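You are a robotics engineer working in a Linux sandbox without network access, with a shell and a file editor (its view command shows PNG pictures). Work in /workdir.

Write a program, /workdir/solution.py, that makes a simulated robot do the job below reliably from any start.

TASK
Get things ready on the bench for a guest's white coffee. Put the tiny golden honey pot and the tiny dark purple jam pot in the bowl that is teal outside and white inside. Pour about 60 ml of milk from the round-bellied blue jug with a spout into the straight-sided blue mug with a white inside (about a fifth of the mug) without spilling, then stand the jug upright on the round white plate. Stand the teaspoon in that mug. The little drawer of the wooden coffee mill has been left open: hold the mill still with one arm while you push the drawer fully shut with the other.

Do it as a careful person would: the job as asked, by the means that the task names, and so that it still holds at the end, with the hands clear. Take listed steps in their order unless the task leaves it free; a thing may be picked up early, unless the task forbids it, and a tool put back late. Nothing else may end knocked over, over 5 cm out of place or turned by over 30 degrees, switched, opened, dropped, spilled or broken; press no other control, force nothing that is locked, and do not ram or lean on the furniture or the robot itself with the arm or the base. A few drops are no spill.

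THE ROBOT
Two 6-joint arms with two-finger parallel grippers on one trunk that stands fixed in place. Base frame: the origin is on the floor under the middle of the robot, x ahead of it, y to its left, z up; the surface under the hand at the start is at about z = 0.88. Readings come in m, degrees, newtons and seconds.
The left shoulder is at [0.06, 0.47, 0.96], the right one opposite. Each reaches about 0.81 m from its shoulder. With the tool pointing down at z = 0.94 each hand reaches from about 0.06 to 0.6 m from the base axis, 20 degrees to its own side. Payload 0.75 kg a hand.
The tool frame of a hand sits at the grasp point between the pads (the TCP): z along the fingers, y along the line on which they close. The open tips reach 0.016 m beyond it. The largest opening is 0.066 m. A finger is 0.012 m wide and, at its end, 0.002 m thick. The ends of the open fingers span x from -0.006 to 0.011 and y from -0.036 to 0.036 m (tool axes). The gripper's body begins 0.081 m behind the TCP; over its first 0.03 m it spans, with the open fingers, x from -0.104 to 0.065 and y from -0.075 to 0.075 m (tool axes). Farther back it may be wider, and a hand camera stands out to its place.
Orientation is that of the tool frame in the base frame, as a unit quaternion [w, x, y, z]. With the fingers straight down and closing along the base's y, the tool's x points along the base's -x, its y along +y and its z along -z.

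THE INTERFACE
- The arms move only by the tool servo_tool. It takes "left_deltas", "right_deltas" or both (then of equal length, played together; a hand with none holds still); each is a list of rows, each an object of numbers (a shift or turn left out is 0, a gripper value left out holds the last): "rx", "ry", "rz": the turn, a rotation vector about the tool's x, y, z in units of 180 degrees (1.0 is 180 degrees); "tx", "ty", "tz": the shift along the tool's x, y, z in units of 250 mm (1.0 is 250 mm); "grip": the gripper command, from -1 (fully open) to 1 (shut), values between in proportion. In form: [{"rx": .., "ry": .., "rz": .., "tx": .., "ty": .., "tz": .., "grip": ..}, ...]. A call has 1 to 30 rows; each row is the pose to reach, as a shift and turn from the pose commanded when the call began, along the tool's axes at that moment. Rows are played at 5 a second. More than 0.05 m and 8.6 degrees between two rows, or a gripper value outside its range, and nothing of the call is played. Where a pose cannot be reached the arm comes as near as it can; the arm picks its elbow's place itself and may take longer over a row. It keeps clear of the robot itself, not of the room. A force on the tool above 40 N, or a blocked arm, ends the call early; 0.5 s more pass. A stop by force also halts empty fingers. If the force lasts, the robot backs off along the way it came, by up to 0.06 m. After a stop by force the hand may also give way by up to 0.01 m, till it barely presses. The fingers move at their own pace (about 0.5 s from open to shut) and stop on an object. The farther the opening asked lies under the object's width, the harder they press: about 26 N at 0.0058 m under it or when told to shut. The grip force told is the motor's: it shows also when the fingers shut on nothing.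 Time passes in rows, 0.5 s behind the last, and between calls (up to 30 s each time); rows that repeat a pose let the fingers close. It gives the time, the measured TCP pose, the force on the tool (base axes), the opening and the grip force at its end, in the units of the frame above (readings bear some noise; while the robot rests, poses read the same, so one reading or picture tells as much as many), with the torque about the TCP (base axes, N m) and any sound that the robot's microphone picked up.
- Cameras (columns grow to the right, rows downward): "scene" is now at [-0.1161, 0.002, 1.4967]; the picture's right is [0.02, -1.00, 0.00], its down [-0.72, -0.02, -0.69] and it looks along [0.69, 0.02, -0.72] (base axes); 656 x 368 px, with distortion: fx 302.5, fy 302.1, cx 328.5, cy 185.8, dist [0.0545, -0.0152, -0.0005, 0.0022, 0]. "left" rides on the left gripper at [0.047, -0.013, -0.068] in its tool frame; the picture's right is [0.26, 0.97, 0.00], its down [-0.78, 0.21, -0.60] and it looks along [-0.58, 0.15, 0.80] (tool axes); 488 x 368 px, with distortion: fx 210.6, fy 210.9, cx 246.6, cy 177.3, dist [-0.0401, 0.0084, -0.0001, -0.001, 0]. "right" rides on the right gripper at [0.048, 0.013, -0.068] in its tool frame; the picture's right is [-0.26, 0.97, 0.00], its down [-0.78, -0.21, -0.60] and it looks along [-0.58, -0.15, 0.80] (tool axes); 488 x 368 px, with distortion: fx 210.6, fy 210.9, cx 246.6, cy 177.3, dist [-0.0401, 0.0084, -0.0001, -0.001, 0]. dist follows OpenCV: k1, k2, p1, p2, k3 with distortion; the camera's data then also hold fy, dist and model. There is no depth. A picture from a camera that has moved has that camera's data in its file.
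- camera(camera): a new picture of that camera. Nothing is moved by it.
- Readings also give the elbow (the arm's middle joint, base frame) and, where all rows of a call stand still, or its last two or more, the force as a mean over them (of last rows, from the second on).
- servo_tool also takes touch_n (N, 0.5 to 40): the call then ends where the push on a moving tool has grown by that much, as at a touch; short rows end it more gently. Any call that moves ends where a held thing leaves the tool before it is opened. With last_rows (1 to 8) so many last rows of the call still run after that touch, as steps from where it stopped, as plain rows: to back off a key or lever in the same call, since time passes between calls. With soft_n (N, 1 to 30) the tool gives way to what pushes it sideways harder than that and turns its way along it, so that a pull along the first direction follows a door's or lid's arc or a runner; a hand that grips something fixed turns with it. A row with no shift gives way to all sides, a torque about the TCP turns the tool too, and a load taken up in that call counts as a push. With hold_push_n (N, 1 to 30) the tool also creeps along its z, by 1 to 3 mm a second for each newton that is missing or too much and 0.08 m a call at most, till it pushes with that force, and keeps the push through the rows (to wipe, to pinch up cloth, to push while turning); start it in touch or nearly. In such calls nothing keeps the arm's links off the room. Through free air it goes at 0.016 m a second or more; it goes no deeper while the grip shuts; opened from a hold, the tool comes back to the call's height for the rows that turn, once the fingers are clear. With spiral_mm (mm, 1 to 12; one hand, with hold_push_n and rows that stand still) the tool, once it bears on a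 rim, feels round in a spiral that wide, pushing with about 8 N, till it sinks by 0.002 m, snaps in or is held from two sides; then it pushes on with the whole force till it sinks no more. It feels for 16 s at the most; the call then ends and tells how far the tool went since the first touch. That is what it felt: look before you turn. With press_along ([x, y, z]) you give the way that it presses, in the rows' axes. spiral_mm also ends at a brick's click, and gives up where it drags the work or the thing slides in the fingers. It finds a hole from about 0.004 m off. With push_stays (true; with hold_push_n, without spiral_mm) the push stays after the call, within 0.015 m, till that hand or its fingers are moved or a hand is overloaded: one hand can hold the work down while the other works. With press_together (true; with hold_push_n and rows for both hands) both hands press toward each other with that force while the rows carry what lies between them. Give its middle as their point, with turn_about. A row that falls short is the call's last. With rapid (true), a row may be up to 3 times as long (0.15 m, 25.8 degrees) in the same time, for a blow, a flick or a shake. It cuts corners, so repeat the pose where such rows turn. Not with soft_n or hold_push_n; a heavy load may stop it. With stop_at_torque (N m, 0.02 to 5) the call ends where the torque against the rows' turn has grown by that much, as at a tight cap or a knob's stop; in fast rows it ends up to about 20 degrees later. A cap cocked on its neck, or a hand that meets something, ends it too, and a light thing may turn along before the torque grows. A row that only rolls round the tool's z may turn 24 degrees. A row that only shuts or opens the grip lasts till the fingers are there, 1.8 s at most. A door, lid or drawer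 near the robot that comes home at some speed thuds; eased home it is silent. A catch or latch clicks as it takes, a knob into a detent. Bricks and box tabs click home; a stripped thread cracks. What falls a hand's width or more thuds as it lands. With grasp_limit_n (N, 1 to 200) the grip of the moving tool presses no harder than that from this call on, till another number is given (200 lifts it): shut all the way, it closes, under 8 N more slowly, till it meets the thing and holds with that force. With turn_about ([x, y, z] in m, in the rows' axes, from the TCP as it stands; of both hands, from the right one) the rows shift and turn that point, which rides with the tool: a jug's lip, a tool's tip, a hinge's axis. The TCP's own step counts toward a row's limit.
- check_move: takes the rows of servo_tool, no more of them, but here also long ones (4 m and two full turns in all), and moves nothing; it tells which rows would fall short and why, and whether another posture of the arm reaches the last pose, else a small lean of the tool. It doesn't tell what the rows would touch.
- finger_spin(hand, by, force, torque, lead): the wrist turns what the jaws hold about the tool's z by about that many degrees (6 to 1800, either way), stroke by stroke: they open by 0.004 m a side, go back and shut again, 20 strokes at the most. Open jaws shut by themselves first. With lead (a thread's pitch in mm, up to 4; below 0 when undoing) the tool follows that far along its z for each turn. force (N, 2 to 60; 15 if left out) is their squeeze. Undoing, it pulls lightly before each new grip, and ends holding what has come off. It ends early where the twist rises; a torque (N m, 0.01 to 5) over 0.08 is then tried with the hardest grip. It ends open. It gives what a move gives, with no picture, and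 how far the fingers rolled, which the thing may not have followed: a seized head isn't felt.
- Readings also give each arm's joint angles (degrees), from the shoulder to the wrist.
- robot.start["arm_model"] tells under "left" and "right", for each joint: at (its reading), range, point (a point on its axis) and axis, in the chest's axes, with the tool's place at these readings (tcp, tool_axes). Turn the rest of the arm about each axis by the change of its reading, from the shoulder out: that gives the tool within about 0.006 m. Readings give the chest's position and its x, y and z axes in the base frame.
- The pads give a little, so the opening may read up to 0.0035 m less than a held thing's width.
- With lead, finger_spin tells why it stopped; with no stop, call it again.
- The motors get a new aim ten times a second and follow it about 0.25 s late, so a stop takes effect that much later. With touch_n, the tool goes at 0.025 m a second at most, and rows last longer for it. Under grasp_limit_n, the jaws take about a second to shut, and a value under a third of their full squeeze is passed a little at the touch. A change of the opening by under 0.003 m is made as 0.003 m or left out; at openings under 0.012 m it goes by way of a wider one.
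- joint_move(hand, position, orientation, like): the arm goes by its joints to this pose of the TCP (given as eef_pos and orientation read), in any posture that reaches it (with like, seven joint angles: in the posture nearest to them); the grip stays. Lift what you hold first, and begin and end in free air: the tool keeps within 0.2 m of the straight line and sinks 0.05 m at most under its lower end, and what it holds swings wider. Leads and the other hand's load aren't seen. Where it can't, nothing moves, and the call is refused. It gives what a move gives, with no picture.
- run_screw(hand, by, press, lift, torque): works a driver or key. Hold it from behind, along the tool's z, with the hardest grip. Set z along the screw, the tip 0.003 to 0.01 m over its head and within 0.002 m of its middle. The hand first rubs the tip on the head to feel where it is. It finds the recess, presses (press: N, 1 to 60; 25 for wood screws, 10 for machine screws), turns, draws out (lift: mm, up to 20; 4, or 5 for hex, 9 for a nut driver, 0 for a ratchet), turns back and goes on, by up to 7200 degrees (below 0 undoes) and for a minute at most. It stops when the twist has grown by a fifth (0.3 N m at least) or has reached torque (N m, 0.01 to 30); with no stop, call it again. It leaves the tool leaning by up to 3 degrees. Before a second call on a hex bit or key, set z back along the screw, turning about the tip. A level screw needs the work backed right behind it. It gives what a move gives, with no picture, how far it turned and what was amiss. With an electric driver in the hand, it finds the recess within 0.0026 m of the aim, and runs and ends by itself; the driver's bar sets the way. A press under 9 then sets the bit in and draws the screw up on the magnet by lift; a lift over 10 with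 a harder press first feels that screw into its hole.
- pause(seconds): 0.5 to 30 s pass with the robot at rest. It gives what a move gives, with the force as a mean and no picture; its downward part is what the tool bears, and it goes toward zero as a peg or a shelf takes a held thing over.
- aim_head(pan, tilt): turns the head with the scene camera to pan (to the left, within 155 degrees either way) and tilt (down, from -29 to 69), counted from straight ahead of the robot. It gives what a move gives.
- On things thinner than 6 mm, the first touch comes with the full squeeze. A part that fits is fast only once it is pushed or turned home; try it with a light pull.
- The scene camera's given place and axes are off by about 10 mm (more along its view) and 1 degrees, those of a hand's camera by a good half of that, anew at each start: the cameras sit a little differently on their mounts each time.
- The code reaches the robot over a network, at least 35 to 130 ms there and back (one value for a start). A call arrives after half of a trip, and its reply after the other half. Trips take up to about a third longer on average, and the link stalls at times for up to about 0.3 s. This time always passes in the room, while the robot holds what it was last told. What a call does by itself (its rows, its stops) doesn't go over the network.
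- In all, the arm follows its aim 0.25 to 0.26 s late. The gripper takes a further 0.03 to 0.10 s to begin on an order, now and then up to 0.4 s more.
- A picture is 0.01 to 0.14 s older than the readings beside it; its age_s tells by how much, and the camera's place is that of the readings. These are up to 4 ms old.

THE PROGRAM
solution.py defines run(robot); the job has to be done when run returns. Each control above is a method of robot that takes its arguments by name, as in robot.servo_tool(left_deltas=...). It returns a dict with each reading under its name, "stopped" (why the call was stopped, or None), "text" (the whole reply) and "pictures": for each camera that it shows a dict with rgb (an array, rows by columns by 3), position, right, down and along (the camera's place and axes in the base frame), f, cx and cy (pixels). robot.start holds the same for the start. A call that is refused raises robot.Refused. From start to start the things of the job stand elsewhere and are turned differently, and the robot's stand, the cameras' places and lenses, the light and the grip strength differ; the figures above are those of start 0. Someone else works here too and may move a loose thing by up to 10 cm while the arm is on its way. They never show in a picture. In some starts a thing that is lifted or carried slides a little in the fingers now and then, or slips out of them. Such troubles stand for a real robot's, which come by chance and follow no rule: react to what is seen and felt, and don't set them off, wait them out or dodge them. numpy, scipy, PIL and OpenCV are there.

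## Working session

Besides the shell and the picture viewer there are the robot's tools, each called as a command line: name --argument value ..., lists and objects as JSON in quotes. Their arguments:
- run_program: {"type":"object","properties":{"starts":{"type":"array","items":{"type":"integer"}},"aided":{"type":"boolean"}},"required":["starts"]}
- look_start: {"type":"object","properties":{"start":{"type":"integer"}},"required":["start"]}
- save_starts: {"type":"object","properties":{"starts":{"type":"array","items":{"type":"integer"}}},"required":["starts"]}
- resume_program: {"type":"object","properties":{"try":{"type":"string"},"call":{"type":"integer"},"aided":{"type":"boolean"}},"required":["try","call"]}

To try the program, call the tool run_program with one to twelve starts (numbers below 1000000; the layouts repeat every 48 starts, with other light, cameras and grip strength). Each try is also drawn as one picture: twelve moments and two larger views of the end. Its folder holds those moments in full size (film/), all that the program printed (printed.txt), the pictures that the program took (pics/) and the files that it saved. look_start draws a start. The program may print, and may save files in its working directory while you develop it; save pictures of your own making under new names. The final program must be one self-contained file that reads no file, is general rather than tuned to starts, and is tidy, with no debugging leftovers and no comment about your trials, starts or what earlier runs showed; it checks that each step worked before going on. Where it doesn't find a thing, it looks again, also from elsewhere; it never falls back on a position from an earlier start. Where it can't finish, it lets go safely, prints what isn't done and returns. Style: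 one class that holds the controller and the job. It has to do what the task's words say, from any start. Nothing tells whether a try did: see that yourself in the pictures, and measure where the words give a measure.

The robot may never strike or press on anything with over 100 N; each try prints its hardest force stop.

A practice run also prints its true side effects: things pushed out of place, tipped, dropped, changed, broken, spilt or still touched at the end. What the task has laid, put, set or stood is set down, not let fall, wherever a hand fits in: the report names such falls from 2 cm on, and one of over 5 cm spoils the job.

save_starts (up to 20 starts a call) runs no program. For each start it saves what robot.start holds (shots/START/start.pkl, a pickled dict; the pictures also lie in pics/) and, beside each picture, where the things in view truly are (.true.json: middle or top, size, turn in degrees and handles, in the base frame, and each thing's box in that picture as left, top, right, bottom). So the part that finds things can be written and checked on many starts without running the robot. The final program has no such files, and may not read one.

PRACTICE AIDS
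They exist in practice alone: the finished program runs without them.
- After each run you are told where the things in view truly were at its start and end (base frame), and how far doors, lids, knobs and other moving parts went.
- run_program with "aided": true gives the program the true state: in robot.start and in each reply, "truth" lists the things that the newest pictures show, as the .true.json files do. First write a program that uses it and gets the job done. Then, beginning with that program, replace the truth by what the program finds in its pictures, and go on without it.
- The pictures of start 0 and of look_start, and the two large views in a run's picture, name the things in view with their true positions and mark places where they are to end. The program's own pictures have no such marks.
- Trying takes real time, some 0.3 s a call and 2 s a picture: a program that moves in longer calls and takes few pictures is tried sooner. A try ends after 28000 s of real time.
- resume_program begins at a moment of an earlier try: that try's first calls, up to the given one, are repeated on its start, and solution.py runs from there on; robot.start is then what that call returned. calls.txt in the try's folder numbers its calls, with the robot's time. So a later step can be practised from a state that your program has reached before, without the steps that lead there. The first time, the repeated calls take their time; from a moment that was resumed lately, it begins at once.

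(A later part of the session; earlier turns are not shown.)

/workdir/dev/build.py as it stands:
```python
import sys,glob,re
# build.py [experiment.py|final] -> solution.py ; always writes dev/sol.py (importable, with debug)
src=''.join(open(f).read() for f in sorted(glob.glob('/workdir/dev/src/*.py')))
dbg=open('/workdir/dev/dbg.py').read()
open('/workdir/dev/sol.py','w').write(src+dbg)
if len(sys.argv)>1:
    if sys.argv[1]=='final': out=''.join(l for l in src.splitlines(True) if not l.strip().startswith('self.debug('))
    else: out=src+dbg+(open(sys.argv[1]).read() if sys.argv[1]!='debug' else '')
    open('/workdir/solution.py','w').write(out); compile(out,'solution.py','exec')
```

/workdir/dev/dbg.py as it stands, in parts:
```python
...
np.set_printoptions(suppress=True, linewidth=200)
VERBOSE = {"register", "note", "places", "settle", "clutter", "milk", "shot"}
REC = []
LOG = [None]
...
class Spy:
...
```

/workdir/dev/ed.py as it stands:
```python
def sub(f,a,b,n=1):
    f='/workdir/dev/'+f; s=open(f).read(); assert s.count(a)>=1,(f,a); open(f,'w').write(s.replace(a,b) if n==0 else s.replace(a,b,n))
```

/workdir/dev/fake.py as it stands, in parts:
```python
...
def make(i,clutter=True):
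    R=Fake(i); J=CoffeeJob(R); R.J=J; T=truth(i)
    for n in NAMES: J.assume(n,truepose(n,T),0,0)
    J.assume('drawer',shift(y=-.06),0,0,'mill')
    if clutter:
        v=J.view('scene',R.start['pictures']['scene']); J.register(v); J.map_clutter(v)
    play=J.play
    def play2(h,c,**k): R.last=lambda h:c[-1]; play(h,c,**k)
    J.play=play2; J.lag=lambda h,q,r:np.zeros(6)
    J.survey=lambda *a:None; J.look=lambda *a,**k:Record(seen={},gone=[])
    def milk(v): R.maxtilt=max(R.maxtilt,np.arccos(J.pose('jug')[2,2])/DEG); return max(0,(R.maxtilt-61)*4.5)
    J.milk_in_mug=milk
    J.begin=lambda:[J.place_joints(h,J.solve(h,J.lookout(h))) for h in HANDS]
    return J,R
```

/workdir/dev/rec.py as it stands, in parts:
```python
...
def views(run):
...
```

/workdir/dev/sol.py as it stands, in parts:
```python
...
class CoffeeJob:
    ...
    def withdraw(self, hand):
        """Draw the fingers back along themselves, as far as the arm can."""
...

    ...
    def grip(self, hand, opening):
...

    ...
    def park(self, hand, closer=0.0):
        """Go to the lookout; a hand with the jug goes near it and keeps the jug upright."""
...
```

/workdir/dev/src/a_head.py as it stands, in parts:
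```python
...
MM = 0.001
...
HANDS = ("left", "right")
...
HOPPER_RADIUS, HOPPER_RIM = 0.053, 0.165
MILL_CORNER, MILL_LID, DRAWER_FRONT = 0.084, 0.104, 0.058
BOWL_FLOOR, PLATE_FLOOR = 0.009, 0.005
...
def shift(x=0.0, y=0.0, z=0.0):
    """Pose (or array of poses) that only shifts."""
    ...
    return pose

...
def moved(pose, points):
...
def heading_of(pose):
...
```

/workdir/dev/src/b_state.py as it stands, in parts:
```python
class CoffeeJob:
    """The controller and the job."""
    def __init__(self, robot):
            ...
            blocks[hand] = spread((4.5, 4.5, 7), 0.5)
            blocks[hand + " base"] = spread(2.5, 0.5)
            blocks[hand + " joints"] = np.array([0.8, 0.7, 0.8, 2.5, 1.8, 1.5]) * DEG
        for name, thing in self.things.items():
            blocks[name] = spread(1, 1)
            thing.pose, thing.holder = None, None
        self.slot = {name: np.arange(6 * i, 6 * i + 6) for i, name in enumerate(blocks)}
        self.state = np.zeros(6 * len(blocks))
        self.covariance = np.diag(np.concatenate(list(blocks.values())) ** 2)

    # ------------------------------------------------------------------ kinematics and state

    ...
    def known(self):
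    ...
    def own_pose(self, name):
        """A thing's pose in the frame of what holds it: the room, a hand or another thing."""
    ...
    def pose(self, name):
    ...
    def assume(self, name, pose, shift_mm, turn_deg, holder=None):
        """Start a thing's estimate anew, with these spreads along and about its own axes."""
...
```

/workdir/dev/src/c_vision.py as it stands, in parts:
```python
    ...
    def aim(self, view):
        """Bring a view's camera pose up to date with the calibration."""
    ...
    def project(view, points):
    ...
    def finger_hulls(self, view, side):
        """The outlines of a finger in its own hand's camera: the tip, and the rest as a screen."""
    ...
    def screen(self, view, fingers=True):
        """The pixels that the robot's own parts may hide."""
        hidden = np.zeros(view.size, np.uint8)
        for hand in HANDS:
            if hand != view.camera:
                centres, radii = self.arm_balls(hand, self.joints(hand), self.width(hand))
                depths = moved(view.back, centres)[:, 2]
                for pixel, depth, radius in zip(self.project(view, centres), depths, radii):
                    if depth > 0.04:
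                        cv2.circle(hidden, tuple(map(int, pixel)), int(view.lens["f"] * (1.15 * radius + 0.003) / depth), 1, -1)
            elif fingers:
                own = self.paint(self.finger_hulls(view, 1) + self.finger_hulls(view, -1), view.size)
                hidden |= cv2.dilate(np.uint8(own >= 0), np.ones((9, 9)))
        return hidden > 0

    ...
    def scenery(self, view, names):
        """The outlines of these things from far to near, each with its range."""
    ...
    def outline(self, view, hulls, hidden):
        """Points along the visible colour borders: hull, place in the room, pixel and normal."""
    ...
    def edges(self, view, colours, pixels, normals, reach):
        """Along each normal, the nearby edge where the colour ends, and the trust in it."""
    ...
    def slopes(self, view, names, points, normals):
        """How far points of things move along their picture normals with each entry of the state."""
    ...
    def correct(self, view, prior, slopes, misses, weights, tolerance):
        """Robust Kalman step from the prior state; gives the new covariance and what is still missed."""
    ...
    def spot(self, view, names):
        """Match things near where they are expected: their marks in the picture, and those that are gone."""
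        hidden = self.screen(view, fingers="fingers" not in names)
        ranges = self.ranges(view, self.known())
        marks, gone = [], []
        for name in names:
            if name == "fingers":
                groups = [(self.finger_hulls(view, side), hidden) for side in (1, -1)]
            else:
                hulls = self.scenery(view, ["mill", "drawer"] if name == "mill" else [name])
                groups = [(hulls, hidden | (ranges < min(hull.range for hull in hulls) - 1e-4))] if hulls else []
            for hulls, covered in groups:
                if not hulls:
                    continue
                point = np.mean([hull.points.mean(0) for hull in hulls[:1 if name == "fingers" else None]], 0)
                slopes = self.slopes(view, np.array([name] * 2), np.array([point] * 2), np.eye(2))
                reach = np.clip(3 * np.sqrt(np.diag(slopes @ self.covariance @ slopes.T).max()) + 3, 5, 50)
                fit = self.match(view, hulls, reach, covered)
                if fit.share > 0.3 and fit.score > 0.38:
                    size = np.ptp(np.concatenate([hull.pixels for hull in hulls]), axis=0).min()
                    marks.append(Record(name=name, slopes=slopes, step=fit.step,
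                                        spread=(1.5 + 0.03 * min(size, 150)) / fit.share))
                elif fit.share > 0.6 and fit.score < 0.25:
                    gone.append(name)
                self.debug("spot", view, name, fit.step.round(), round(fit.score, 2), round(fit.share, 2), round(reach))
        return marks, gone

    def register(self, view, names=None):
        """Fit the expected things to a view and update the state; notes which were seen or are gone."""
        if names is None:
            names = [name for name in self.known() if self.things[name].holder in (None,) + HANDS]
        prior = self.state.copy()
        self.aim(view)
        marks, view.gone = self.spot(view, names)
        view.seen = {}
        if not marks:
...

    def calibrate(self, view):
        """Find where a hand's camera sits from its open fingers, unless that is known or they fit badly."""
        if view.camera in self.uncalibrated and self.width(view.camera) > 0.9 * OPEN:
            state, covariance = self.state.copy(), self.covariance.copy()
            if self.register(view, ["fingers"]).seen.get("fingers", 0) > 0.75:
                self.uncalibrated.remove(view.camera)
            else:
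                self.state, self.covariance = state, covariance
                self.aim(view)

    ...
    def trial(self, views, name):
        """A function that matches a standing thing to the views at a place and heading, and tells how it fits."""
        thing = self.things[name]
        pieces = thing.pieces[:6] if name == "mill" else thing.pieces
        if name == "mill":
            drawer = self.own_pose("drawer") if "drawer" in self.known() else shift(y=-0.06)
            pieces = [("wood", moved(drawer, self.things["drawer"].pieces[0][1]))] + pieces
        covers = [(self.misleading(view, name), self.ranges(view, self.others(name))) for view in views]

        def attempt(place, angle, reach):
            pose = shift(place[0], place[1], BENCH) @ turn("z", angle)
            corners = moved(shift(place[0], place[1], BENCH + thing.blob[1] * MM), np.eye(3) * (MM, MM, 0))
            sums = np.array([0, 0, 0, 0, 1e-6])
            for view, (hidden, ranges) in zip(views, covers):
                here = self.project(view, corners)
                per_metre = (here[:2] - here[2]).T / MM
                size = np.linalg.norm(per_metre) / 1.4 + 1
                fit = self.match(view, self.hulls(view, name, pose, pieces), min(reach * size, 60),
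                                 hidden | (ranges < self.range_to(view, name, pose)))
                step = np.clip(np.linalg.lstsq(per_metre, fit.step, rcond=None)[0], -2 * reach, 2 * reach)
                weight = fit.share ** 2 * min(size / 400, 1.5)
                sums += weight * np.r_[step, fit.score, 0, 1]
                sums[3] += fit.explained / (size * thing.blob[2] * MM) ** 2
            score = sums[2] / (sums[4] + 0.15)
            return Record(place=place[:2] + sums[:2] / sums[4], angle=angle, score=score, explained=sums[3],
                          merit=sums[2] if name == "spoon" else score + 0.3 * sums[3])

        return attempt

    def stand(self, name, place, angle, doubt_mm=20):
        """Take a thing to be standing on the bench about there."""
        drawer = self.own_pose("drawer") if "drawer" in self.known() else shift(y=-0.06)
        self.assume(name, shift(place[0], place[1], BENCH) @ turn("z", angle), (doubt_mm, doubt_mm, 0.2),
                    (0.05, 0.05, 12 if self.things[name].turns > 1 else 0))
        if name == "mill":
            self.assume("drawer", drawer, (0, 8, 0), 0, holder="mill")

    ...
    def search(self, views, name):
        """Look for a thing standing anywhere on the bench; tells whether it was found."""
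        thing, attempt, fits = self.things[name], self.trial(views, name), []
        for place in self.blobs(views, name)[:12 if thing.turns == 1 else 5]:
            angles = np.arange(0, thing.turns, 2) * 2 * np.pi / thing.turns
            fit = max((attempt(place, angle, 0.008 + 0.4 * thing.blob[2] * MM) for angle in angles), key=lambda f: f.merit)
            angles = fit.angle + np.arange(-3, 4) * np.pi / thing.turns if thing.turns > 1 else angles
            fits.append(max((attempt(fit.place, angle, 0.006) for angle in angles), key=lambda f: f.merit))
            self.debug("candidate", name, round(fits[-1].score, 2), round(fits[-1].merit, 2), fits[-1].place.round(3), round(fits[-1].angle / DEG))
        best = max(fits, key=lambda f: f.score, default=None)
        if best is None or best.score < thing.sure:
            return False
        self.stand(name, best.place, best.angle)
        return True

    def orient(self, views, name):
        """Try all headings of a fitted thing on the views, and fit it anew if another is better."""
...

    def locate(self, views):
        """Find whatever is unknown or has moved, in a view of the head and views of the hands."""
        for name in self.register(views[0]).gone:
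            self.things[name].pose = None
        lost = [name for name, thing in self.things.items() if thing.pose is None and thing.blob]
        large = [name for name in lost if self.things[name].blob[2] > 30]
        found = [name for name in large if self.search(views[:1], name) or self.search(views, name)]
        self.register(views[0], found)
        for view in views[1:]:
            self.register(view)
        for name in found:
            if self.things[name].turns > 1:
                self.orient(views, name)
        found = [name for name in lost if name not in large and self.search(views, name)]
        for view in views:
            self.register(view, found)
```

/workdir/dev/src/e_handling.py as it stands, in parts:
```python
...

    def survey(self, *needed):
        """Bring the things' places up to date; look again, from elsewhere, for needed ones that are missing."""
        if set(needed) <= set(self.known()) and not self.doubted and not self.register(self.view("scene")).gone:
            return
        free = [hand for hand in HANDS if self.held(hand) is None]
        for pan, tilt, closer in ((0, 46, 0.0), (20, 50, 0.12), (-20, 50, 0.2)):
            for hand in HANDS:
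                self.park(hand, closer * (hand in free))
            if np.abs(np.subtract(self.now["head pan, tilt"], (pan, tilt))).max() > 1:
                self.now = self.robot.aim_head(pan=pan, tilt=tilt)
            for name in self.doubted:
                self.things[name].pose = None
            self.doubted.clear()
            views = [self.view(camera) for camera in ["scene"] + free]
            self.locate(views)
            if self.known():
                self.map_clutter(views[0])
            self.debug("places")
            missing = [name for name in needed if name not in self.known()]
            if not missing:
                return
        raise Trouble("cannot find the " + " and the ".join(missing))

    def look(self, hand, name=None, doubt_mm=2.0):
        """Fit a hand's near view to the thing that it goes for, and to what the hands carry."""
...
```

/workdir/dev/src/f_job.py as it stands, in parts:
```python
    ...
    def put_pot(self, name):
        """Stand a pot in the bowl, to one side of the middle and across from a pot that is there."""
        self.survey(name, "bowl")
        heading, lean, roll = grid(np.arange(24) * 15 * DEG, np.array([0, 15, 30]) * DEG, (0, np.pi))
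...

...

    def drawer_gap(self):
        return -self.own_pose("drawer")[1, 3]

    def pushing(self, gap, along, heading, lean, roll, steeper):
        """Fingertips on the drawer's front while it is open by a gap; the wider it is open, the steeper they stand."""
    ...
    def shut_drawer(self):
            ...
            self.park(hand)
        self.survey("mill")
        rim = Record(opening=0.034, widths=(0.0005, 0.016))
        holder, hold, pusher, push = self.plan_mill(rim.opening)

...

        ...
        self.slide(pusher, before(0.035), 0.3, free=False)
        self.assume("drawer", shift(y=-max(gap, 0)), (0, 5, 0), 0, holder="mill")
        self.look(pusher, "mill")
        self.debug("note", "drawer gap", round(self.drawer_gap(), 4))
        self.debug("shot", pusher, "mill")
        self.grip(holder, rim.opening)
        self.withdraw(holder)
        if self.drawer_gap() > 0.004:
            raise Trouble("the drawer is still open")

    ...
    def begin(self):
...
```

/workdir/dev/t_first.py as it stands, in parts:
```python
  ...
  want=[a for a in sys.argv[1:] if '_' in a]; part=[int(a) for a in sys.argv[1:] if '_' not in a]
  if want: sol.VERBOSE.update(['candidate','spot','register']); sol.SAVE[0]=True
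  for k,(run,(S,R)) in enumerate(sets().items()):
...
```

```bash
cd /workdir/dev; export OMP_NUM_THREADS=1; python3 - <<'E'
from ed import sub
s=open('src/c_vision.py').read()
a=s.index('    def register(self'); b=s.index('    def calibrate(self')
s=s[:a]+'''    def fit(self, view, marks, prior):
        """Move the state from the prior to the marks and on to the edges; gives its covariance and how well things fit."""
        self.state = prior.copy()
        spread = np.repeat([mark.spread for mark in marks], 2)
        self.correct(view, prior, np.concatenate([mark.slopes for mark in marks]),
                     np.concatenate([mark.step for mark in marks]), spread ** -2, 2 * spread)
        spotted = [mark.name for mark in marks]
        spotted += ["drawer"] * ("mill" in spotted)
        hidden = self.screen(view, fingers="fingers" not in spotted)
        for reach in (8, 4, 3):
            if "fingers" in spotted:
                hulls = self.finger_hulls(view, 1) + self.finger_hulls(view, -1)
            else:
                hulls = self.scenery(view, [name for name in self.known() if name not in view.gone])
            for hull in hulls:
                hull.colour = hull.colour if hull.name in spotted else "any"
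            index, points, pixels, normals = self.outline(view, hulls, hidden)
            if len(index) < 8:
                self.state = prior
                return self.covariance, {}
            owners, colours = (np.array([getattr(hull, key) for hull in hulls])[index] for key in ("name", "colour"))
            found, trust = self.edges(view, colours, pixels, normals, reach)
            noise = np.hypot(0.4, 0.4 * MM * view.lens["f"] / moved(view.back, points)[:, 2])
            names, group, counts = np.unique(owners, return_inverse=True, return_counts=True)
            weights = trust * np.minimum(0.5, 14 / counts[group]) / noise ** 2
            covariance, left = self.correct(view, prior, self.slopes(view, owners, points, normals),
                                            ((found - self.project(view, points)) * normals).sum(1),
                                            weights, noise * (0.5 + reach / 4))
        shares = np.bincount(group, (trust > 0.2) & (np.abs(left) < 2 * noise + 0.5)) / counts
        return (covariance + covariance.T) / 2, dict(zip(names[counts > 8].tolist(), shares[counts > 8]))

    def register(self, view, names=None):
        """Fit the expected things to a view and update the state; notes which were seen or are gone."""
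        if names is None:
            names = [name for name in self.known() if self.things[name].holder in (None,) + HANDS]
        prior = self.state.copy()
        self.aim(view)
        marks, view.gone = self.spot(view, names)
        view.seen = {}
        while marks:
            covariance, seen = self.fit(view, marks, prior)
            misfits = [mark for mark in marks if seen.get(mark.name, 1) < 0.35]
            if not misfits:
                self.covariance, view.seen = covariance, seen
                break
            worst = min(misfits, key=lambda mark: mark.score)
            marks, self.state = [mark for mark in marks if mark is not worst], prior
            view.gone.append(worst.name)
        self.aim(view)
        self.debug("register", view)
        return view

'''+s[b:]
open('src/c_vision.py','w').write(s)
sub('src/c_vision.py','''slopes=slopes, step=fit.step,
''','''slopes=slopes, step=fit.step, score=fit.score,
''')
sub('src/c_vision.py','''        if name == "mill":
            drawer = self.own_pose("drawer") if "drawer" in self.known() else shift(y=-0.06)
            pieces = [("wood", moved(drawer, self.things["drawer"].pieces[0][1]))] + pieces
''','''        if name == "mill":
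            pieces = [("wood", moved(self.own_pose("drawer"), self.things["drawer"].pieces[0][1]))] + pieces
''')
sub('src/c_vision.py','''        drawer = self.own_pose("drawer") if "drawer" in self.known() else shift(y=-0.06)
        self.assume(name''','''        self.assume(name''')
sub('src/c_vision.py','''        if name == "mill":
            self.assume("drawer", drawer, (0, 8, 0), 0, holder="mill")
''','''
    def set_drawer(self, gap):
        self.assume("drawer", shift(y=-gap), 0, 0, holder="mill")

    def drawer_gap(self):
        return -self.own_pose("drawer")[1, 3]

    def measure_drawer(self, views):
        """Find the gap by which the drawer stands open, as the one that explains the views best."""
        mill, gaps, merits = self.pose("mill"), np.arange(0, DRAWER_TRAVEL, 0.003), []
        for gap in gaps:
            self.set_drawer(gap)
            merits.append(self.trial(views, "mill")(mill[:2, 3], heading_of(mill), 0).explained)
        self.debug("drawer", (np.array(merits) - max(merits)).round(2))
        self.set_drawer(gaps[np.argmax(merits)])
''')
sub('src/a_head.py','MILL_CORNER, MILL_LID, DRAWER_FRONT = 0.084, 0.104, 0.058','MILL_CORNER, MILL_LID, DRAWER_FRONT, DRAWER_TRAVEL = 0.084, 0.104, 0.058, 0.076')
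sub('src/b_state.py','''        self.covariance = np.diag(np.concatenate(list(blocks.values())) ** 2)
''','''        self.covariance = np.diag(np.concatenate(list(blocks.values())) ** 2)
        self.set_drawer(0.75 * DRAWER_TRAVEL)
''') if 'self.covariance = np.diag' in open('src/b_state.py').read() else sub('src/a_head.py','''        self.covariance = np.diag(np.concatenate(list(blocks.values())) ** 2)
''','''        self.covariance = np.diag(np.concatenate(list(blocks.values())) ** 2)
        self.set_drawer(0.75 * DRAWER_TRAVEL)
''')
sub('src/f_job.py','''    def drawer_gap(self):
        return -self.own_pose("drawer")[1, 3]

''','')
s=open('src/c_vision.py').read()
a=s.index('    def locate(self')
s=s[:a]+'''    def locate(self, views):
        """Find whatever is unknown or has moved, in a view of the head and views of the hands."""
        for name in self.register(views[0]).gone:
            self.things[name].pose = None
        lost = [name for name, thing in self.things.items() if thing.pose is None and thing.blob]
        large = [name for name in lost if self.things[name].blob[2] > 30]
        for names, usable in ((large, views[:1]), (lost, views)):
            found = [name for name in names if self.things[name].pose is None and self.search(usable, name)]
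            self.register(views[0], found)
            for view in views[1:]:
                self.register(view)
            for name in set(found) & set(large):
                if self.things[name].turns > 1:
                    self.orient(views, name)
        if "mill" in self.known():
            self.measure_drawer(views)
'''
open('src/c_vision.py','w').write(s)
sub('src/c_vision.py','[:12 if thing.turns == 1 else 5]','[:12 if thing.turns == 1 else 7]')
E
sed -i "s/'candidate','spot','register'/'candidate','spot','register','drawer','orient'/" t_first.py
python3 build.py; (python3 t_first.py 0 > /tmp/a.txt & python3 t_first.py 1 > /tmp/b.txt; wait); sort /tmp/a.txt /tmp/b.txt
```

```text
007_start18  | err 10.0 gap 51.0 seen 0.9 0.85 0.88 5.3
007_start2  | err 6.0 gap 54.0 seen 0.88 0.85 0.8 5.2
007_start26  | err 7.0 gap 57.0 seen 0.89 0.85 0.85 5.0
007_start30  | err 8.0 gap 57.0 seen 0.86 0.86 0.87 5.0
007_start37  | err 8.0 gap 54.0 seen 0.89 0.86 0.81 5.3
007_start38  | err 8.0 gap 60.0 seen 0.92 0.87 0.75 5.0
007_start42  | err 6.0 gap 54.0 seen 0.87 0.78 0.84 5.0
007_start47  | err 17.0 gap 57.0 seen 0.85 0.88 0.76 5.1
007_start54  | err 8.0 gap 54.0 seen 0.88 0.79 0.8 5.1
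007_start55  | err 7.0 gap 54.0 seen 0.85 0.88 0.74 5.0
007_start58  | err 7.0 gap 57.0 seen 0.86 0.89 0.79 4.9
007_start7  | err 7.0 gap 57.0 seen 0.84 0.89 0.8 5.2
009_start13  | err 4.0 gap 54.0 seen 0.87 0.84 0.88 5.1
009_start17  | err 4.0 gap 54.0 seen 0.9 0.84 0.85 4.9
009_start19  | err 7.0 gap 63.0 seen 0.87 0.78 0.9 5.3
009_start32  | err 5.0 gap 54.0 seen 0.91 0.82 0.83 5.1
010_start1  | err 5.0 gap 54.0 seen 0.89 0.82 0.84 5.5
010_start13  | err 5.0 gap 54.0 seen 0.86 0.82 0.84 5.4
010_start19  | err 7.0 gap 63.0 seen 0.87 0.78 0.87 5.2
010_start35  | err 4.0 gap 54.0 seen 0.88 0.85 0.85 5.1
011_start1  | err 5.0 gap 54.0 seen 0.87 0.8 0.85 5.4
011_start13  | err 5.0 gap 54.0 seen 0.86 0.84 0.86 5.2
011_start19  | err 7.0 gap 63.0 seen 0.9 0.77 0.88 5.0
011_start35  | err 4.0 gap 54.0 seen 0.88 0.85 0.85 5.1
012_start1  | err 5.0 gap 54.0 seen 0.91 0.8 0.88 5.1
012_start13  | err 4.0 gap 54.0 seen 0.87 0.84 0.88 5.0
012_start18  | err 9.0 gap 57.0 seen 0.91 0.76 0.91 4.9
012_start35  | err 4.0 gap 54.0 seen 0.88 0.85 0.85 4.8
013_start0  | err 4.0 gap 57.0 seen 0.91 0.87 0.86 4.8
013_start23  | err 11.0 gap 51.0 seen 0.86 0.78 0.85 4.9
013_start29  | err 9.0 gap 54.0 seen 0.87 0.75 0.85 5.1
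013_start37  | err 8.0 gap 54.0 seen 0.9 0.83 0.84 5.2
```

```bash
cd /workdir/dev; export OMP_NUM_THREADS=1; python3 - <<'E'
from ed import sub
sub('src/c_vision.py','''        self.assume("drawer", shift(y=-gap), 0, 0, holder="mill")''','''        self.assume("drawer", shift(y=-gap), (0, 2, 0), 0, holder="mill")''')
sub('src/c_vision.py','''        self.set_drawer(gaps[np.argmax(merits)])
''','''        self.set_drawer(gaps[np.argmax(merits)] + 0.003)
        for view in views:
            self.register(view, ["mill"])
''')
E
python3 build.py; (python3 t_first.py 0 > /tmp/a.txt & python3 t_first.py 1 > /tmp/b.txt; wait); sort /tmp/a.txt /tmp/b.txt | awk '{print $1,$4,$6,$8,$9,$10}' | paste - - ; python3 t_mill.py 013_start29 013_start23 | cut -c1-150
```

```text
007_start18 11.0 60.0 0.9 0.91 0.88	007_start2 6.0 60.0 0.88 0.9 0.8
007_start26 7.0 60.0 0.89 0.84 0.87	007_start30 7.0 60.0 0.86 0.87 0.86
007_start37 8.0 60.0 0.89 0.92 0.85	007_start38 8.0 59.0 0.91 0.88 0.75
007_start42 6.0 59.0 0.87 0.81 0.86	007_start47 17.0 59.0 0.85 0.91 0.81
007_start54 8.0 58.0 0.89 0.86 0.75	007_start55 7.0 54.0 0.85 0.88 0.75
007_start58 5.0 59.0 0.86 0.89 0.78	007_start7 7.0 58.0 0.84 0.89 0.84
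009_start13 4.0 58.0 0.86 0.83 0.9	009_start17 4.0 59.0 0.92 0.82 0.85
009_start19 10.0 60.0 0.89 0.89 0.89	009_start32 5.0 59.0 0.9 0.82 0.91
010_start1 6.0 58.0 0.89 0.84 0.85	010_start13 5.0 58.0 0.86 0.83 0.84
010_start19 10.0 60.0 0.87 0.88 0.87	010_start35 3.0 60.0 0.88 0.89 0.92
011_start1 6.0 58.0 0.86 0.82 0.86	011_start13 5.0 58.0 0.87 0.85 0.87
011_start19 9.0 60.0 0.91 0.88 0.88	011_start35 3.0 60.0 0.88 0.89 0.92
012_start1 6.0 57.0 0.91 0.84 0.88	012_start13 4.0 58.0 0.87 0.83 0.87
012_start18 9.0 61.0 0.91 0.81 0.91	012_start35 3.0 60.0 0.88 0.89 0.92
013_start0 4.0 60.0 0.92 0.86 0.87	013_start23 10.0 59.0 0.88 0.84 0.86
013_start29 9.0 61.0 0.87 0.82 0.86	013_start37 8.0 58.0 0.88 0.83 0.85
013_start29 gap 61.4
172 left {'mug': 0.69, 'plate': 0.79} [] 61.3 0.7
177 scene {'bowl': 0.68, 'mill': 0.91, 'mug': 0.84, 'plate': 0.78} [] 61.1 0.7
179 left {'drawer': 0.87, 'mill': 0.81, 'mug': 0.74} [] 60.9 0.5
182 scene {'bowl': 0.7, 'mill': 0.9, 'mug': 0.84, 'plate': 0.78} [] 60.8 0.5
183 left {'bowl': 0.7, 'drawer': 0.88, 'mill': 0.81, 'mug': 0.79, 'plate': 0.61} [] 61.0 0.5
184 right {'bowl': 0.74, 'drawer': 0.94, 'mill': 0.77, 'mug': 0.78, 'plate': 0.91} [] 61.1 0.5
186 left {'drawer': 0.87, 'mill': 0.81, 'mug': 0.75} [] 60.9 0.4
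191 left {'drawer': 0.81, 'mill': 0.65} [] 60.9 0.3
194 scene {'bowl': 0.68, 'mill': 0.9, 'mug': 0.84, 'plate': 0.78} [] 60.9 0.3
195 left {'bowl': 0.71, 'drawer': 0.81, 'mill': 0.82, 'mug': 0.81, 'plate': 0.64} [] 61.0 0.3
196 right {'bowl': 0.79, 'drawer': 0.88, 'mill': 0.71, 'mug': 0.8, 'plate': 0.91} [] 61.0 0.3
198 left {'drawer': 0.81, 'mill': 0.79, 'mug': 0.79} [] 60.9 0.3
013_start23 gap 58.8
224 left {'mug': 0.62, 'plate': 0.84} [] 58.7 0.8
229 scene {'bowl': 0.65, 'drawer': 0.81, 'mill': 0.82, 'mug': 0.83, 'plate': 0.89} [] 58.8 0.7
231 left {'drawer': 0.88, 'mill': 0.56} [] 59.4 0.5
234 scene {'bowl': 0.66, 'drawer': 0.72, 'mill': 0.82, 'mug': 0.84, 'plate': 0.89} [] 59.5 0.5
235 left {'bowl': 0.82, 'drawer': 0.93, 'mill': 0.8, 'mug': 0.85, 'plate': 0.77} [] 59.4 0.4
236 right {'mill': 0.75, 'mug': 0.95, 'plate': 1.0} [] 59.4 0.4
238 left {'drawer': 0.88, 'mill': 0.57} [] 59.5 0.4
241 scene {'bowl': 0.64, 'drawer': 0.82, 'mill': 0.82, 'mug': 0.83, 'plate': 0.89} [] 59.5 0.4
242 left {'bowl': 0.81, 'drawer': 0.88, 'mill': 0.79, 'mug': 0.88, 'plate': 0.79} [] 59.5 0.4
243 right {'mill': 0.8, 'mug': 0.95, 'plate': 0.99} [] 59.5 0.4
245 left {'drawer': 0.9, 'mill': 0.64} [] 59.5 0.3
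248 scene {'bowl': 0.64, 'drawer': 0.72, 'mill': 0.84, 'mug': 0.84, 'plate': 0.89} [] 59.5 0.3
```

```bash
cd /workdir/dev; export OMP_NUM_THREADS=1; python3 - <<'E'
from ed import sub
f='src/b_state.py' if 'set_drawer' in open('src/b_state.py').read() else 'src/a_head.py'
sub(f,'''        self.set_drawer(0.75 * DRAWER_TRAVEL)
''','')
sub('src/c_vision.py','''        large = [name for name in lost if self.things[name].blob[2] > 30]
''','''        large = [name for name in lost if self.things[name].blob[2] > 30]
        if "mill" in lost:
            self.set_drawer(0.75 * DRAWER_TRAVEL)
''')
sub('src/e_handling.py','''    def survey(self, *needed):
        """Bring the things' places up to date; look again, from elsewhere, for needed ones that are missing."""
        if set(needed) <= set(self.known()) and not self.doubted and not self.register(self.view("scene")).gone:
            return
''','''    def glance(self, *needed):
        """Check the things' places with the head's camera, and survey the bench if anything is amiss."""
        if not set(needed) <= set(self.known()) or self.doubted or self.register(self.view("scene")).gone:
            self.survey(*needed)

    def survey(self, *needed):
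        """Bring the things' places up to date; look again, from elsewhere, for needed ones that are missing."""
''')
sub('src/f_job.py','self.survey(','self.glance(',0)
sub('src/f_job.py','''        for hand in HANDS:
            self.park(hand)
        self.glance("mill")
''','''        self.survey("mill")
''')
sub('src/f_job.py','''        self.assume("drawer", shift(y=-max(gap, 0)), (0, 5, 0), 0, holder="mill")
        self.look(pusher, "mill")
        self.debug("note", "drawer gap", round(self.drawer_gap(), 4))
        self.debug("shot", pusher, "mill")
        self.grip(holder, rim.opening)
        self.withdraw(holder)
        if self.drawer_gap() > 0.004:
''','''        self.set_drawer(max(gap, 0))
        self.debug("shot", pusher, "mill")
        self.grip(holder, rim.opening)
        self.withdraw(holder)
        self.survey("mill")
        self.debug("note", "drawer gap", round(self.drawer_gap(), 4))
        if self.drawer_gap() > 0.006:
''')
sub('fake.py','J.survey=lambda *a:None;','J.glance=lambda *a:None; J.survey=lambda *a:[J.park(h) for h in HANDS];')
sub('dbg.py','"milk", "shot"}','"milk", "shot", "drawer"}')
E
cat > x_mill.py <<'E'

def run(robot):
    LOG[0] = open("log.txt", "w")
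    J = CoffeeJob(Spy(robot)); J.begin(); print(J.attempt(J.shut_drawer, 2)); J.attempt(J.recover, 1); J.attempt(J.finish, 1)
E
python3 build.py x_mill.py; python3 t_job.py 0 47 23 42 16 8
```

```text
0 t=179 cpu=4 q3=34 J l 0.0131 [30. -8. S l M 0.0327 le 
47 t=175 cpu=2 q3=36 J l 0.0057 [310. -24. S l M 0.0254 ri 
23 t=176 cpu=2 q3=37 J l 0.0099 [320. -16. S l M 0.0283 le 
42 t=154 cpu=2 q3=40 J  0.0072 [330. -16. S l M 0.0255 ri 
16 t=160 cpu=3 q3=38 J  0.0133 [40.  0. S l M 0.0339 le 
8 t=176 cpu=3 q3=37 J l 0.0129 [60.  0. S l M 0.0288 le 
```

run_program --starts '[0,47,23,42]'

```text
start 0: the program ran to its end; ended at 107 s after 73 calls; force stops 0; side effects: none; picture: runs/014_start0/film.png
truly, at the start (base frame, m): small honey pot middle [0.404, 0.206, 0.9], turned -120.0 degrees; bowl top [0.385, 0.44, 0.887], turned 82.0 degrees; small jam pot middle [0.434, 0.305, 0.9], turned -142.0 degrees; milk jug middle [0.275, 0.084, 0.93], turned 44.0 degrees; blue mug middle [0.385, -0.109, 0.924], turned -5.0 degrees; plate top [0.333, -0.389, 0.885], turned 92.0 degrees; coffee mill middle [0.553, 0.026, 0.978], turned -101.0 degrees; coffee mill drawer middle [0.484, 0.04, 0.921], slid to 0.06 (shut 0.0, open 0.075); teaspoon middle [0.27, -0.15, 0.887], turned -90.0 degrees; mug top [0.366, -0.107, 0.886], turned -5.0 degrees; coffee mill crank middle [0.541, -0.033, 1.101], turned to 0.0 degrees (shut 0.0, open 360.0); orange half middle [0.531, 0.238, 0.912], turned 8.0 degrees; orange half middle [0.529, 0.321, 0.912], turned -67.0 degrees; lettuce leaf middle [0.527, -0.128, 0.894], turned -92.0 degrees; teal breakfast bowl middle [0.385, 0.44, 0.911], turned 82.0 degrees; lettuce leaf middle [0.528, -0.22, 0.894], turned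 -89.0 degrees
truly, at the end (base frame, m): small honey pot middle [0.404, 0.206, 0.9], turned -120.0 degrees; bowl top [0.385, 0.44, 0.887], turned 82.0 degrees; small jam pot middle [0.434, 0.305, 0.9], turned -142.0 degrees; milk jug middle [0.275, 0.084, 0.93], turned 44.0 degrees; blue mug middle [0.385, -0.109, 0.924], turned -5.0 degrees; plate top [0.333, -0.389, 0.885], turned 92.0 degrees; coffee mill middle [0.557, 0.03, 0.978], turned -113.0 degrees; coffee mill drawer middle [0.547, 0.034, 0.921], slid to 0.0 (shut 0.0, open 0.075); teaspoon middle [0.27, -0.15, 0.887], turned -90.0 degrees; mug top [0.366, -0.107, 0.886], turned -5.0 degrees; plate middle [0.333, -0.389, 0.891], turned 92.0 degrees; teal breakfast bowl middle [0.385, 0.44, 0.911], turned 82.0 degrees; orange half middle [0.529, 0.321, 0.912], turned -67.0 degrees; orange half middle [0.53, 0.403, 0.912], turned 58.0 degrees; lettuce leaf middle [0.529, -0.313, 0.893], turned -90.0 degrees; orange half middle [0.531, 0.238, 0.912], turned 8.0 degrees
truly, parts that move: coffee mill drawer slides from 0 (shut) to 75 (open) mm: 60 at the start, -0 to 60.4 on the way, 0 at the end; coffee mill crank turns from 0 (shut) to 360 (open) degrees: 0 at the start, -17.1 to 1.2 on the way, -17.1 at the end
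At 56 s: the drawer is still open.
True

start 47: the program ran to its end; ended at 54 s after 39 calls; force stops 0; side effects: none; picture: runs/014_start47/film.png
truly, at the start (base frame, m): small honey pot middle [0.344, 0.368, 0.9], turned 88.0 degrees; bowl top [0.379, 0.491, 0.887], turned 101.0 degrees; small jam pot middle [0.433, 0.181, 0.9], turned -177.0 degrees; milk jug middle [0.428, 0.03, 0.93], turned 0.0 degrees; blue mug middle [0.466, -0.071, 0.924], turned -170.0 degrees; plate top [0.46, -0.26, 0.885], turned 0.0 degrees; coffee mill middle [0.603, 0.114, 0.978], turned -125.0 degrees; coffee mill drawer middle [0.545, 0.154, 0.921], slid to 0.06 (shut 0.0, open 0.075); teaspoon middle [0.37, -0.1, 0.887], turned -90.0 degrees; mug top [0.484, -0.068, 0.886], turned -170.0 degrees; coffee mill crank middle [0.569, 0.064, 1.101], turned to 0.0 degrees (shut 0.0, open 360.0); plate middle [0.46, -0.26, 0.891], turned 0.0 degrees; teal breakfast bowl middle [0.379, 0.491, 0.911], turned 101.0 degrees; orange half middle [0.631, 0.288, 0.912], turned 8.0 degrees
truly, at the end (base frame, m): small honey pot middle [0.344, 0.368, 0.9], turned 88.0 degrees; bowl top [0.379, 0.491, 0.887], turned 101.0 degrees; small jam pot middle [0.433, 0.181, 0.9], turned -177.0 degrees; milk jug middle [0.428, 0.03, 0.93], turned 0.0 degrees; blue mug middle [0.466, -0.071, 0.924], turned -170.0 degrees; plate top [0.46, -0.26, 0.885], turned 0.0 degrees; coffee mill middle [0.616, 0.107, 0.978], turned -128.0 degrees; coffee mill drawer middle [0.607, 0.114, 0.921], slid to 0.0 (shut 0.0, open 0.075); teaspoon middle [0.37, -0.1, 0.887], turned -90.0 degrees; mug top [0.484, -0.068, 0.886], turned -170.0 degrees; teal breakfast bowl middle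 [0.379, 0.491, 0.911], turned 101.0 degrees; plate middle [0.46, -0.26, 0.891], turned 0.0 degrees; coffee mill crank middle [0.579, 0.059, 1.101], turned to -0.0 degrees (shut 0.0, open 360.0); orange half middle [0.629, 0.371, 0.912], turned -67.0 degrees; orange half middle [0.631, 0.288, 0.912], turned 8.0 degrees
truly, parts that move: coffee mill drawer slides from 0 (shut) to 75 (open) mm: 60 at the start, -0 to 60 on the way, 0 at the end; coffee mill crank turns from 0 (shut) to 360 (open) degrees: 0 at the start, 0 to 0 on the way, -0 at the end
True

start 23: the program ran to its end; ended at 86 s after 64 calls; force stops 0; side effects: none; picture: runs/014_start23/film.png
truly, at the start (base frame, m): small honey pot middle [0.341, 0.198, 0.9], turned 14.0 degrees; bowl top [0.388, 0.465, 0.887], turned -54.0 degrees; small jam pot middle [0.477, 0.288, 0.9], turned 7.0 degrees; milk jug middle [0.389, 0.114, 0.93], turned 7.0 degrees; blue mug middle [0.457, -0.065, 0.924], turned 88.0 degrees; plate top [0.369, -0.329, 0.885], turned 5.0 degrees; coffee mill middle [0.605, 0.102, 0.979], turned -21.0 degrees; coffee mill drawer middle [0.58, 0.036, 0.923], slid to 0.0596 (shut 0.0, open 0.075); teaspoon middle [0.32, -0.1, 0.887], turned -90.0 degrees; mug top [0.456, -0.084, 0.886], turned 88.0 degrees; plate middle [0.369, -0.329, 0.891], turned 5.0 degrees; coffee mill crank middle [0.663, 0.083, 1.102], turned to -0.4 degrees (shut 0.0, open 360.0); teal breakfast bowl middle [0.388, 0.465, 0.911], turned -54.0 degrees; orange half middle [0.581, 0.288, 0.912], turned 8.0 degrees; lettuce leaf middle [0.577, -0.078, 0.894], turned -92.0 degrees; lettuce leaf middle [0.578, -0.17, 0.894], turned -89.0 degrees
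truly, at the end (base frame, m): small honey pot middle [0.341, 0.198, 0.9], turned 14.0 degrees; bowl top [0.388, 0.465, 0.887], turned -54.0 degrees; small jam pot middle [0.477, 0.288, 0.9], turned 7.0 degrees; milk jug middle [0.389, 0.114, 0.93], turned 7.0 degrees; blue mug middle [0.458, -0.01, 0.924], turned 87.0 degrees; plate top [0.369, -0.329, 0.885], turned 5.0 degrees; coffee mill middle [0.603, 0.116, 0.978], turned -10.0 degrees; coffee mill drawer middle [0.601, 0.106, 0.921], slid to -0.0 (shut 0.0, open 0.075); teaspoon middle [0.32, -0.1, 0.887], turned -90.0 degrees; mug top [0.457, -0.029, 0.886], turned 87.0 degrees; plate middle [0.369, -0.329, 0.891], turned 5.0 degrees; teal breakfast bowl middle [0.388, 0.465, 0.911], turned -54.0 degrees; orange half middle [0.579, 0.371, 0.912], turned -67.0 degrees; orange half middle [0.581, 0.288, 0.912], turned 8.0 degrees; orange half middle [0.58, 0.453, 0.912], turned 58.0 degrees; lettuce leaf middle [0.579, -0.263, 0.893], turned -90.0 degrees
truly, parts that move: coffee mill drawer slides from 0 (shut) to 75 (open) mm: 59.6 at the start, -0 to 60.3 on the way, -0 at the end; coffee mill crank turns from 0 (shut) to 360 (open) degrees: -0.4 at the start, -0.4 to 0.2 on the way, 0.1 at the end
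At 28 s: the mill is not where it was.
True

start 42: the program ran to its end; ended at 42 s after 32 calls; force stops 2, the hardest at 40 N; side effects: none; picture: runs/014_start42/film.png
truly, at the start (base frame, m): small honey pot middle [0.355, 0.187, 0.9], turned 73.0 degrees; bowl top [0.486, 0.419, 0.887], turned 179.0 degrees; small jam pot middle [0.467, 0.308, 0.9], turned 94.0 degrees; milk jug middle [0.358, 0.011, 0.93], turned -106.0 degrees; blue mug middle [0.461, -0.13, 0.924], turned 180.0 degrees; plate top [0.46, -0.31, 0.885], turned 0.0 degrees; coffee mill middle [0.591, 0.072, 0.978], turned -152.0 degrees; coffee mill drawer middle [0.558, 0.134, 0.921], slid to 0.06 (shut 0.0, open 0.075); teaspoon middle [0.37, -0.15, 0.887], turned -90.0 degrees; mug top [0.48, -0.13, 0.886], turned 180.0 degrees; coffee mill crank middle [0.538, 0.044, 1.101], turned to 0.0 degrees (shut 0.0, open 360.0); plate middle [0.46, -0.31, 0.891], turned 0.0 degrees; teal breakfast bowl middle [0.486, 0.419, 0.911], turned 179.0 degrees; orange half middle [0.631, 0.238, 0.912], turned 8.0 degrees; orange half middle [0.629, 0.321, 0.912], turned -67.0 degrees
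truly, at the end (base frame, m): small honey pot middle [0.355, 0.187, 0.9], turned 73.0 degrees; bowl top [0.486, 0.419, 0.887], turned 179.0 degrees; small jam pot middle [0.467, 0.308, 0.9], turned 94.0 degrees; milk jug middle [0.358, 0.011, 0.93], turned -106.0 degrees; blue mug middle [0.461, -0.13, 0.924], turned 180.0 degrees; plate top [0.46, -0.31, 0.885], turned 0.0 degrees; coffee mill middle [0.523, 0.045, 0.978], turned -158.0 degrees; coffee mill drawer middle [0.496, 0.111, 0.921], slid to 0.06 (shut 0.0, open 0.075); teaspoon middle [0.37, -0.15, 0.887], turned -90.0 degrees; mug top [0.48, -0.13, 0.886], turned 180.0 degrees; plate middle [0.46, -0.31, 0.891], turned 0.0 degrees; teal breakfast bowl middle [0.486, 0.419, 0.911], turned 179.0 degrees; coffee mill crank middle [0.467, 0.022, 1.101], turned to -0.7 degrees (shut 0.0, open 360.0); orange half middle [0.629, 0.321, 0.912], turned -67.0 degrees; orange half middle [0.63, 0.403, 0.912], turned 58.0 degrees
truly, parts that move: coffee mill drawer slides from 0 (shut) to 75 (open) mm: 60 at the start, 60 to 60 on the way, 60 at the end; coffee mill crank turns from 0 (shut) to 360 (open) degrees: 0 at the start, -0.7 to 0 on the way, -0.7 at the end
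At 15 s: the mill is not where it was.
At 34 s: the right arm was stopped: stopped in row 1 (right hand): the force on the tool passed its limit at 40 N (the readings are from after the stop); the commanded pose is now the measured one.
False
At 36 s: the right arm was stopped: stopped in row 1 (right hand): the force on the tool passed its limit at 40 N (the readings are from after the stop); the commanded pose is now the measured one.
```

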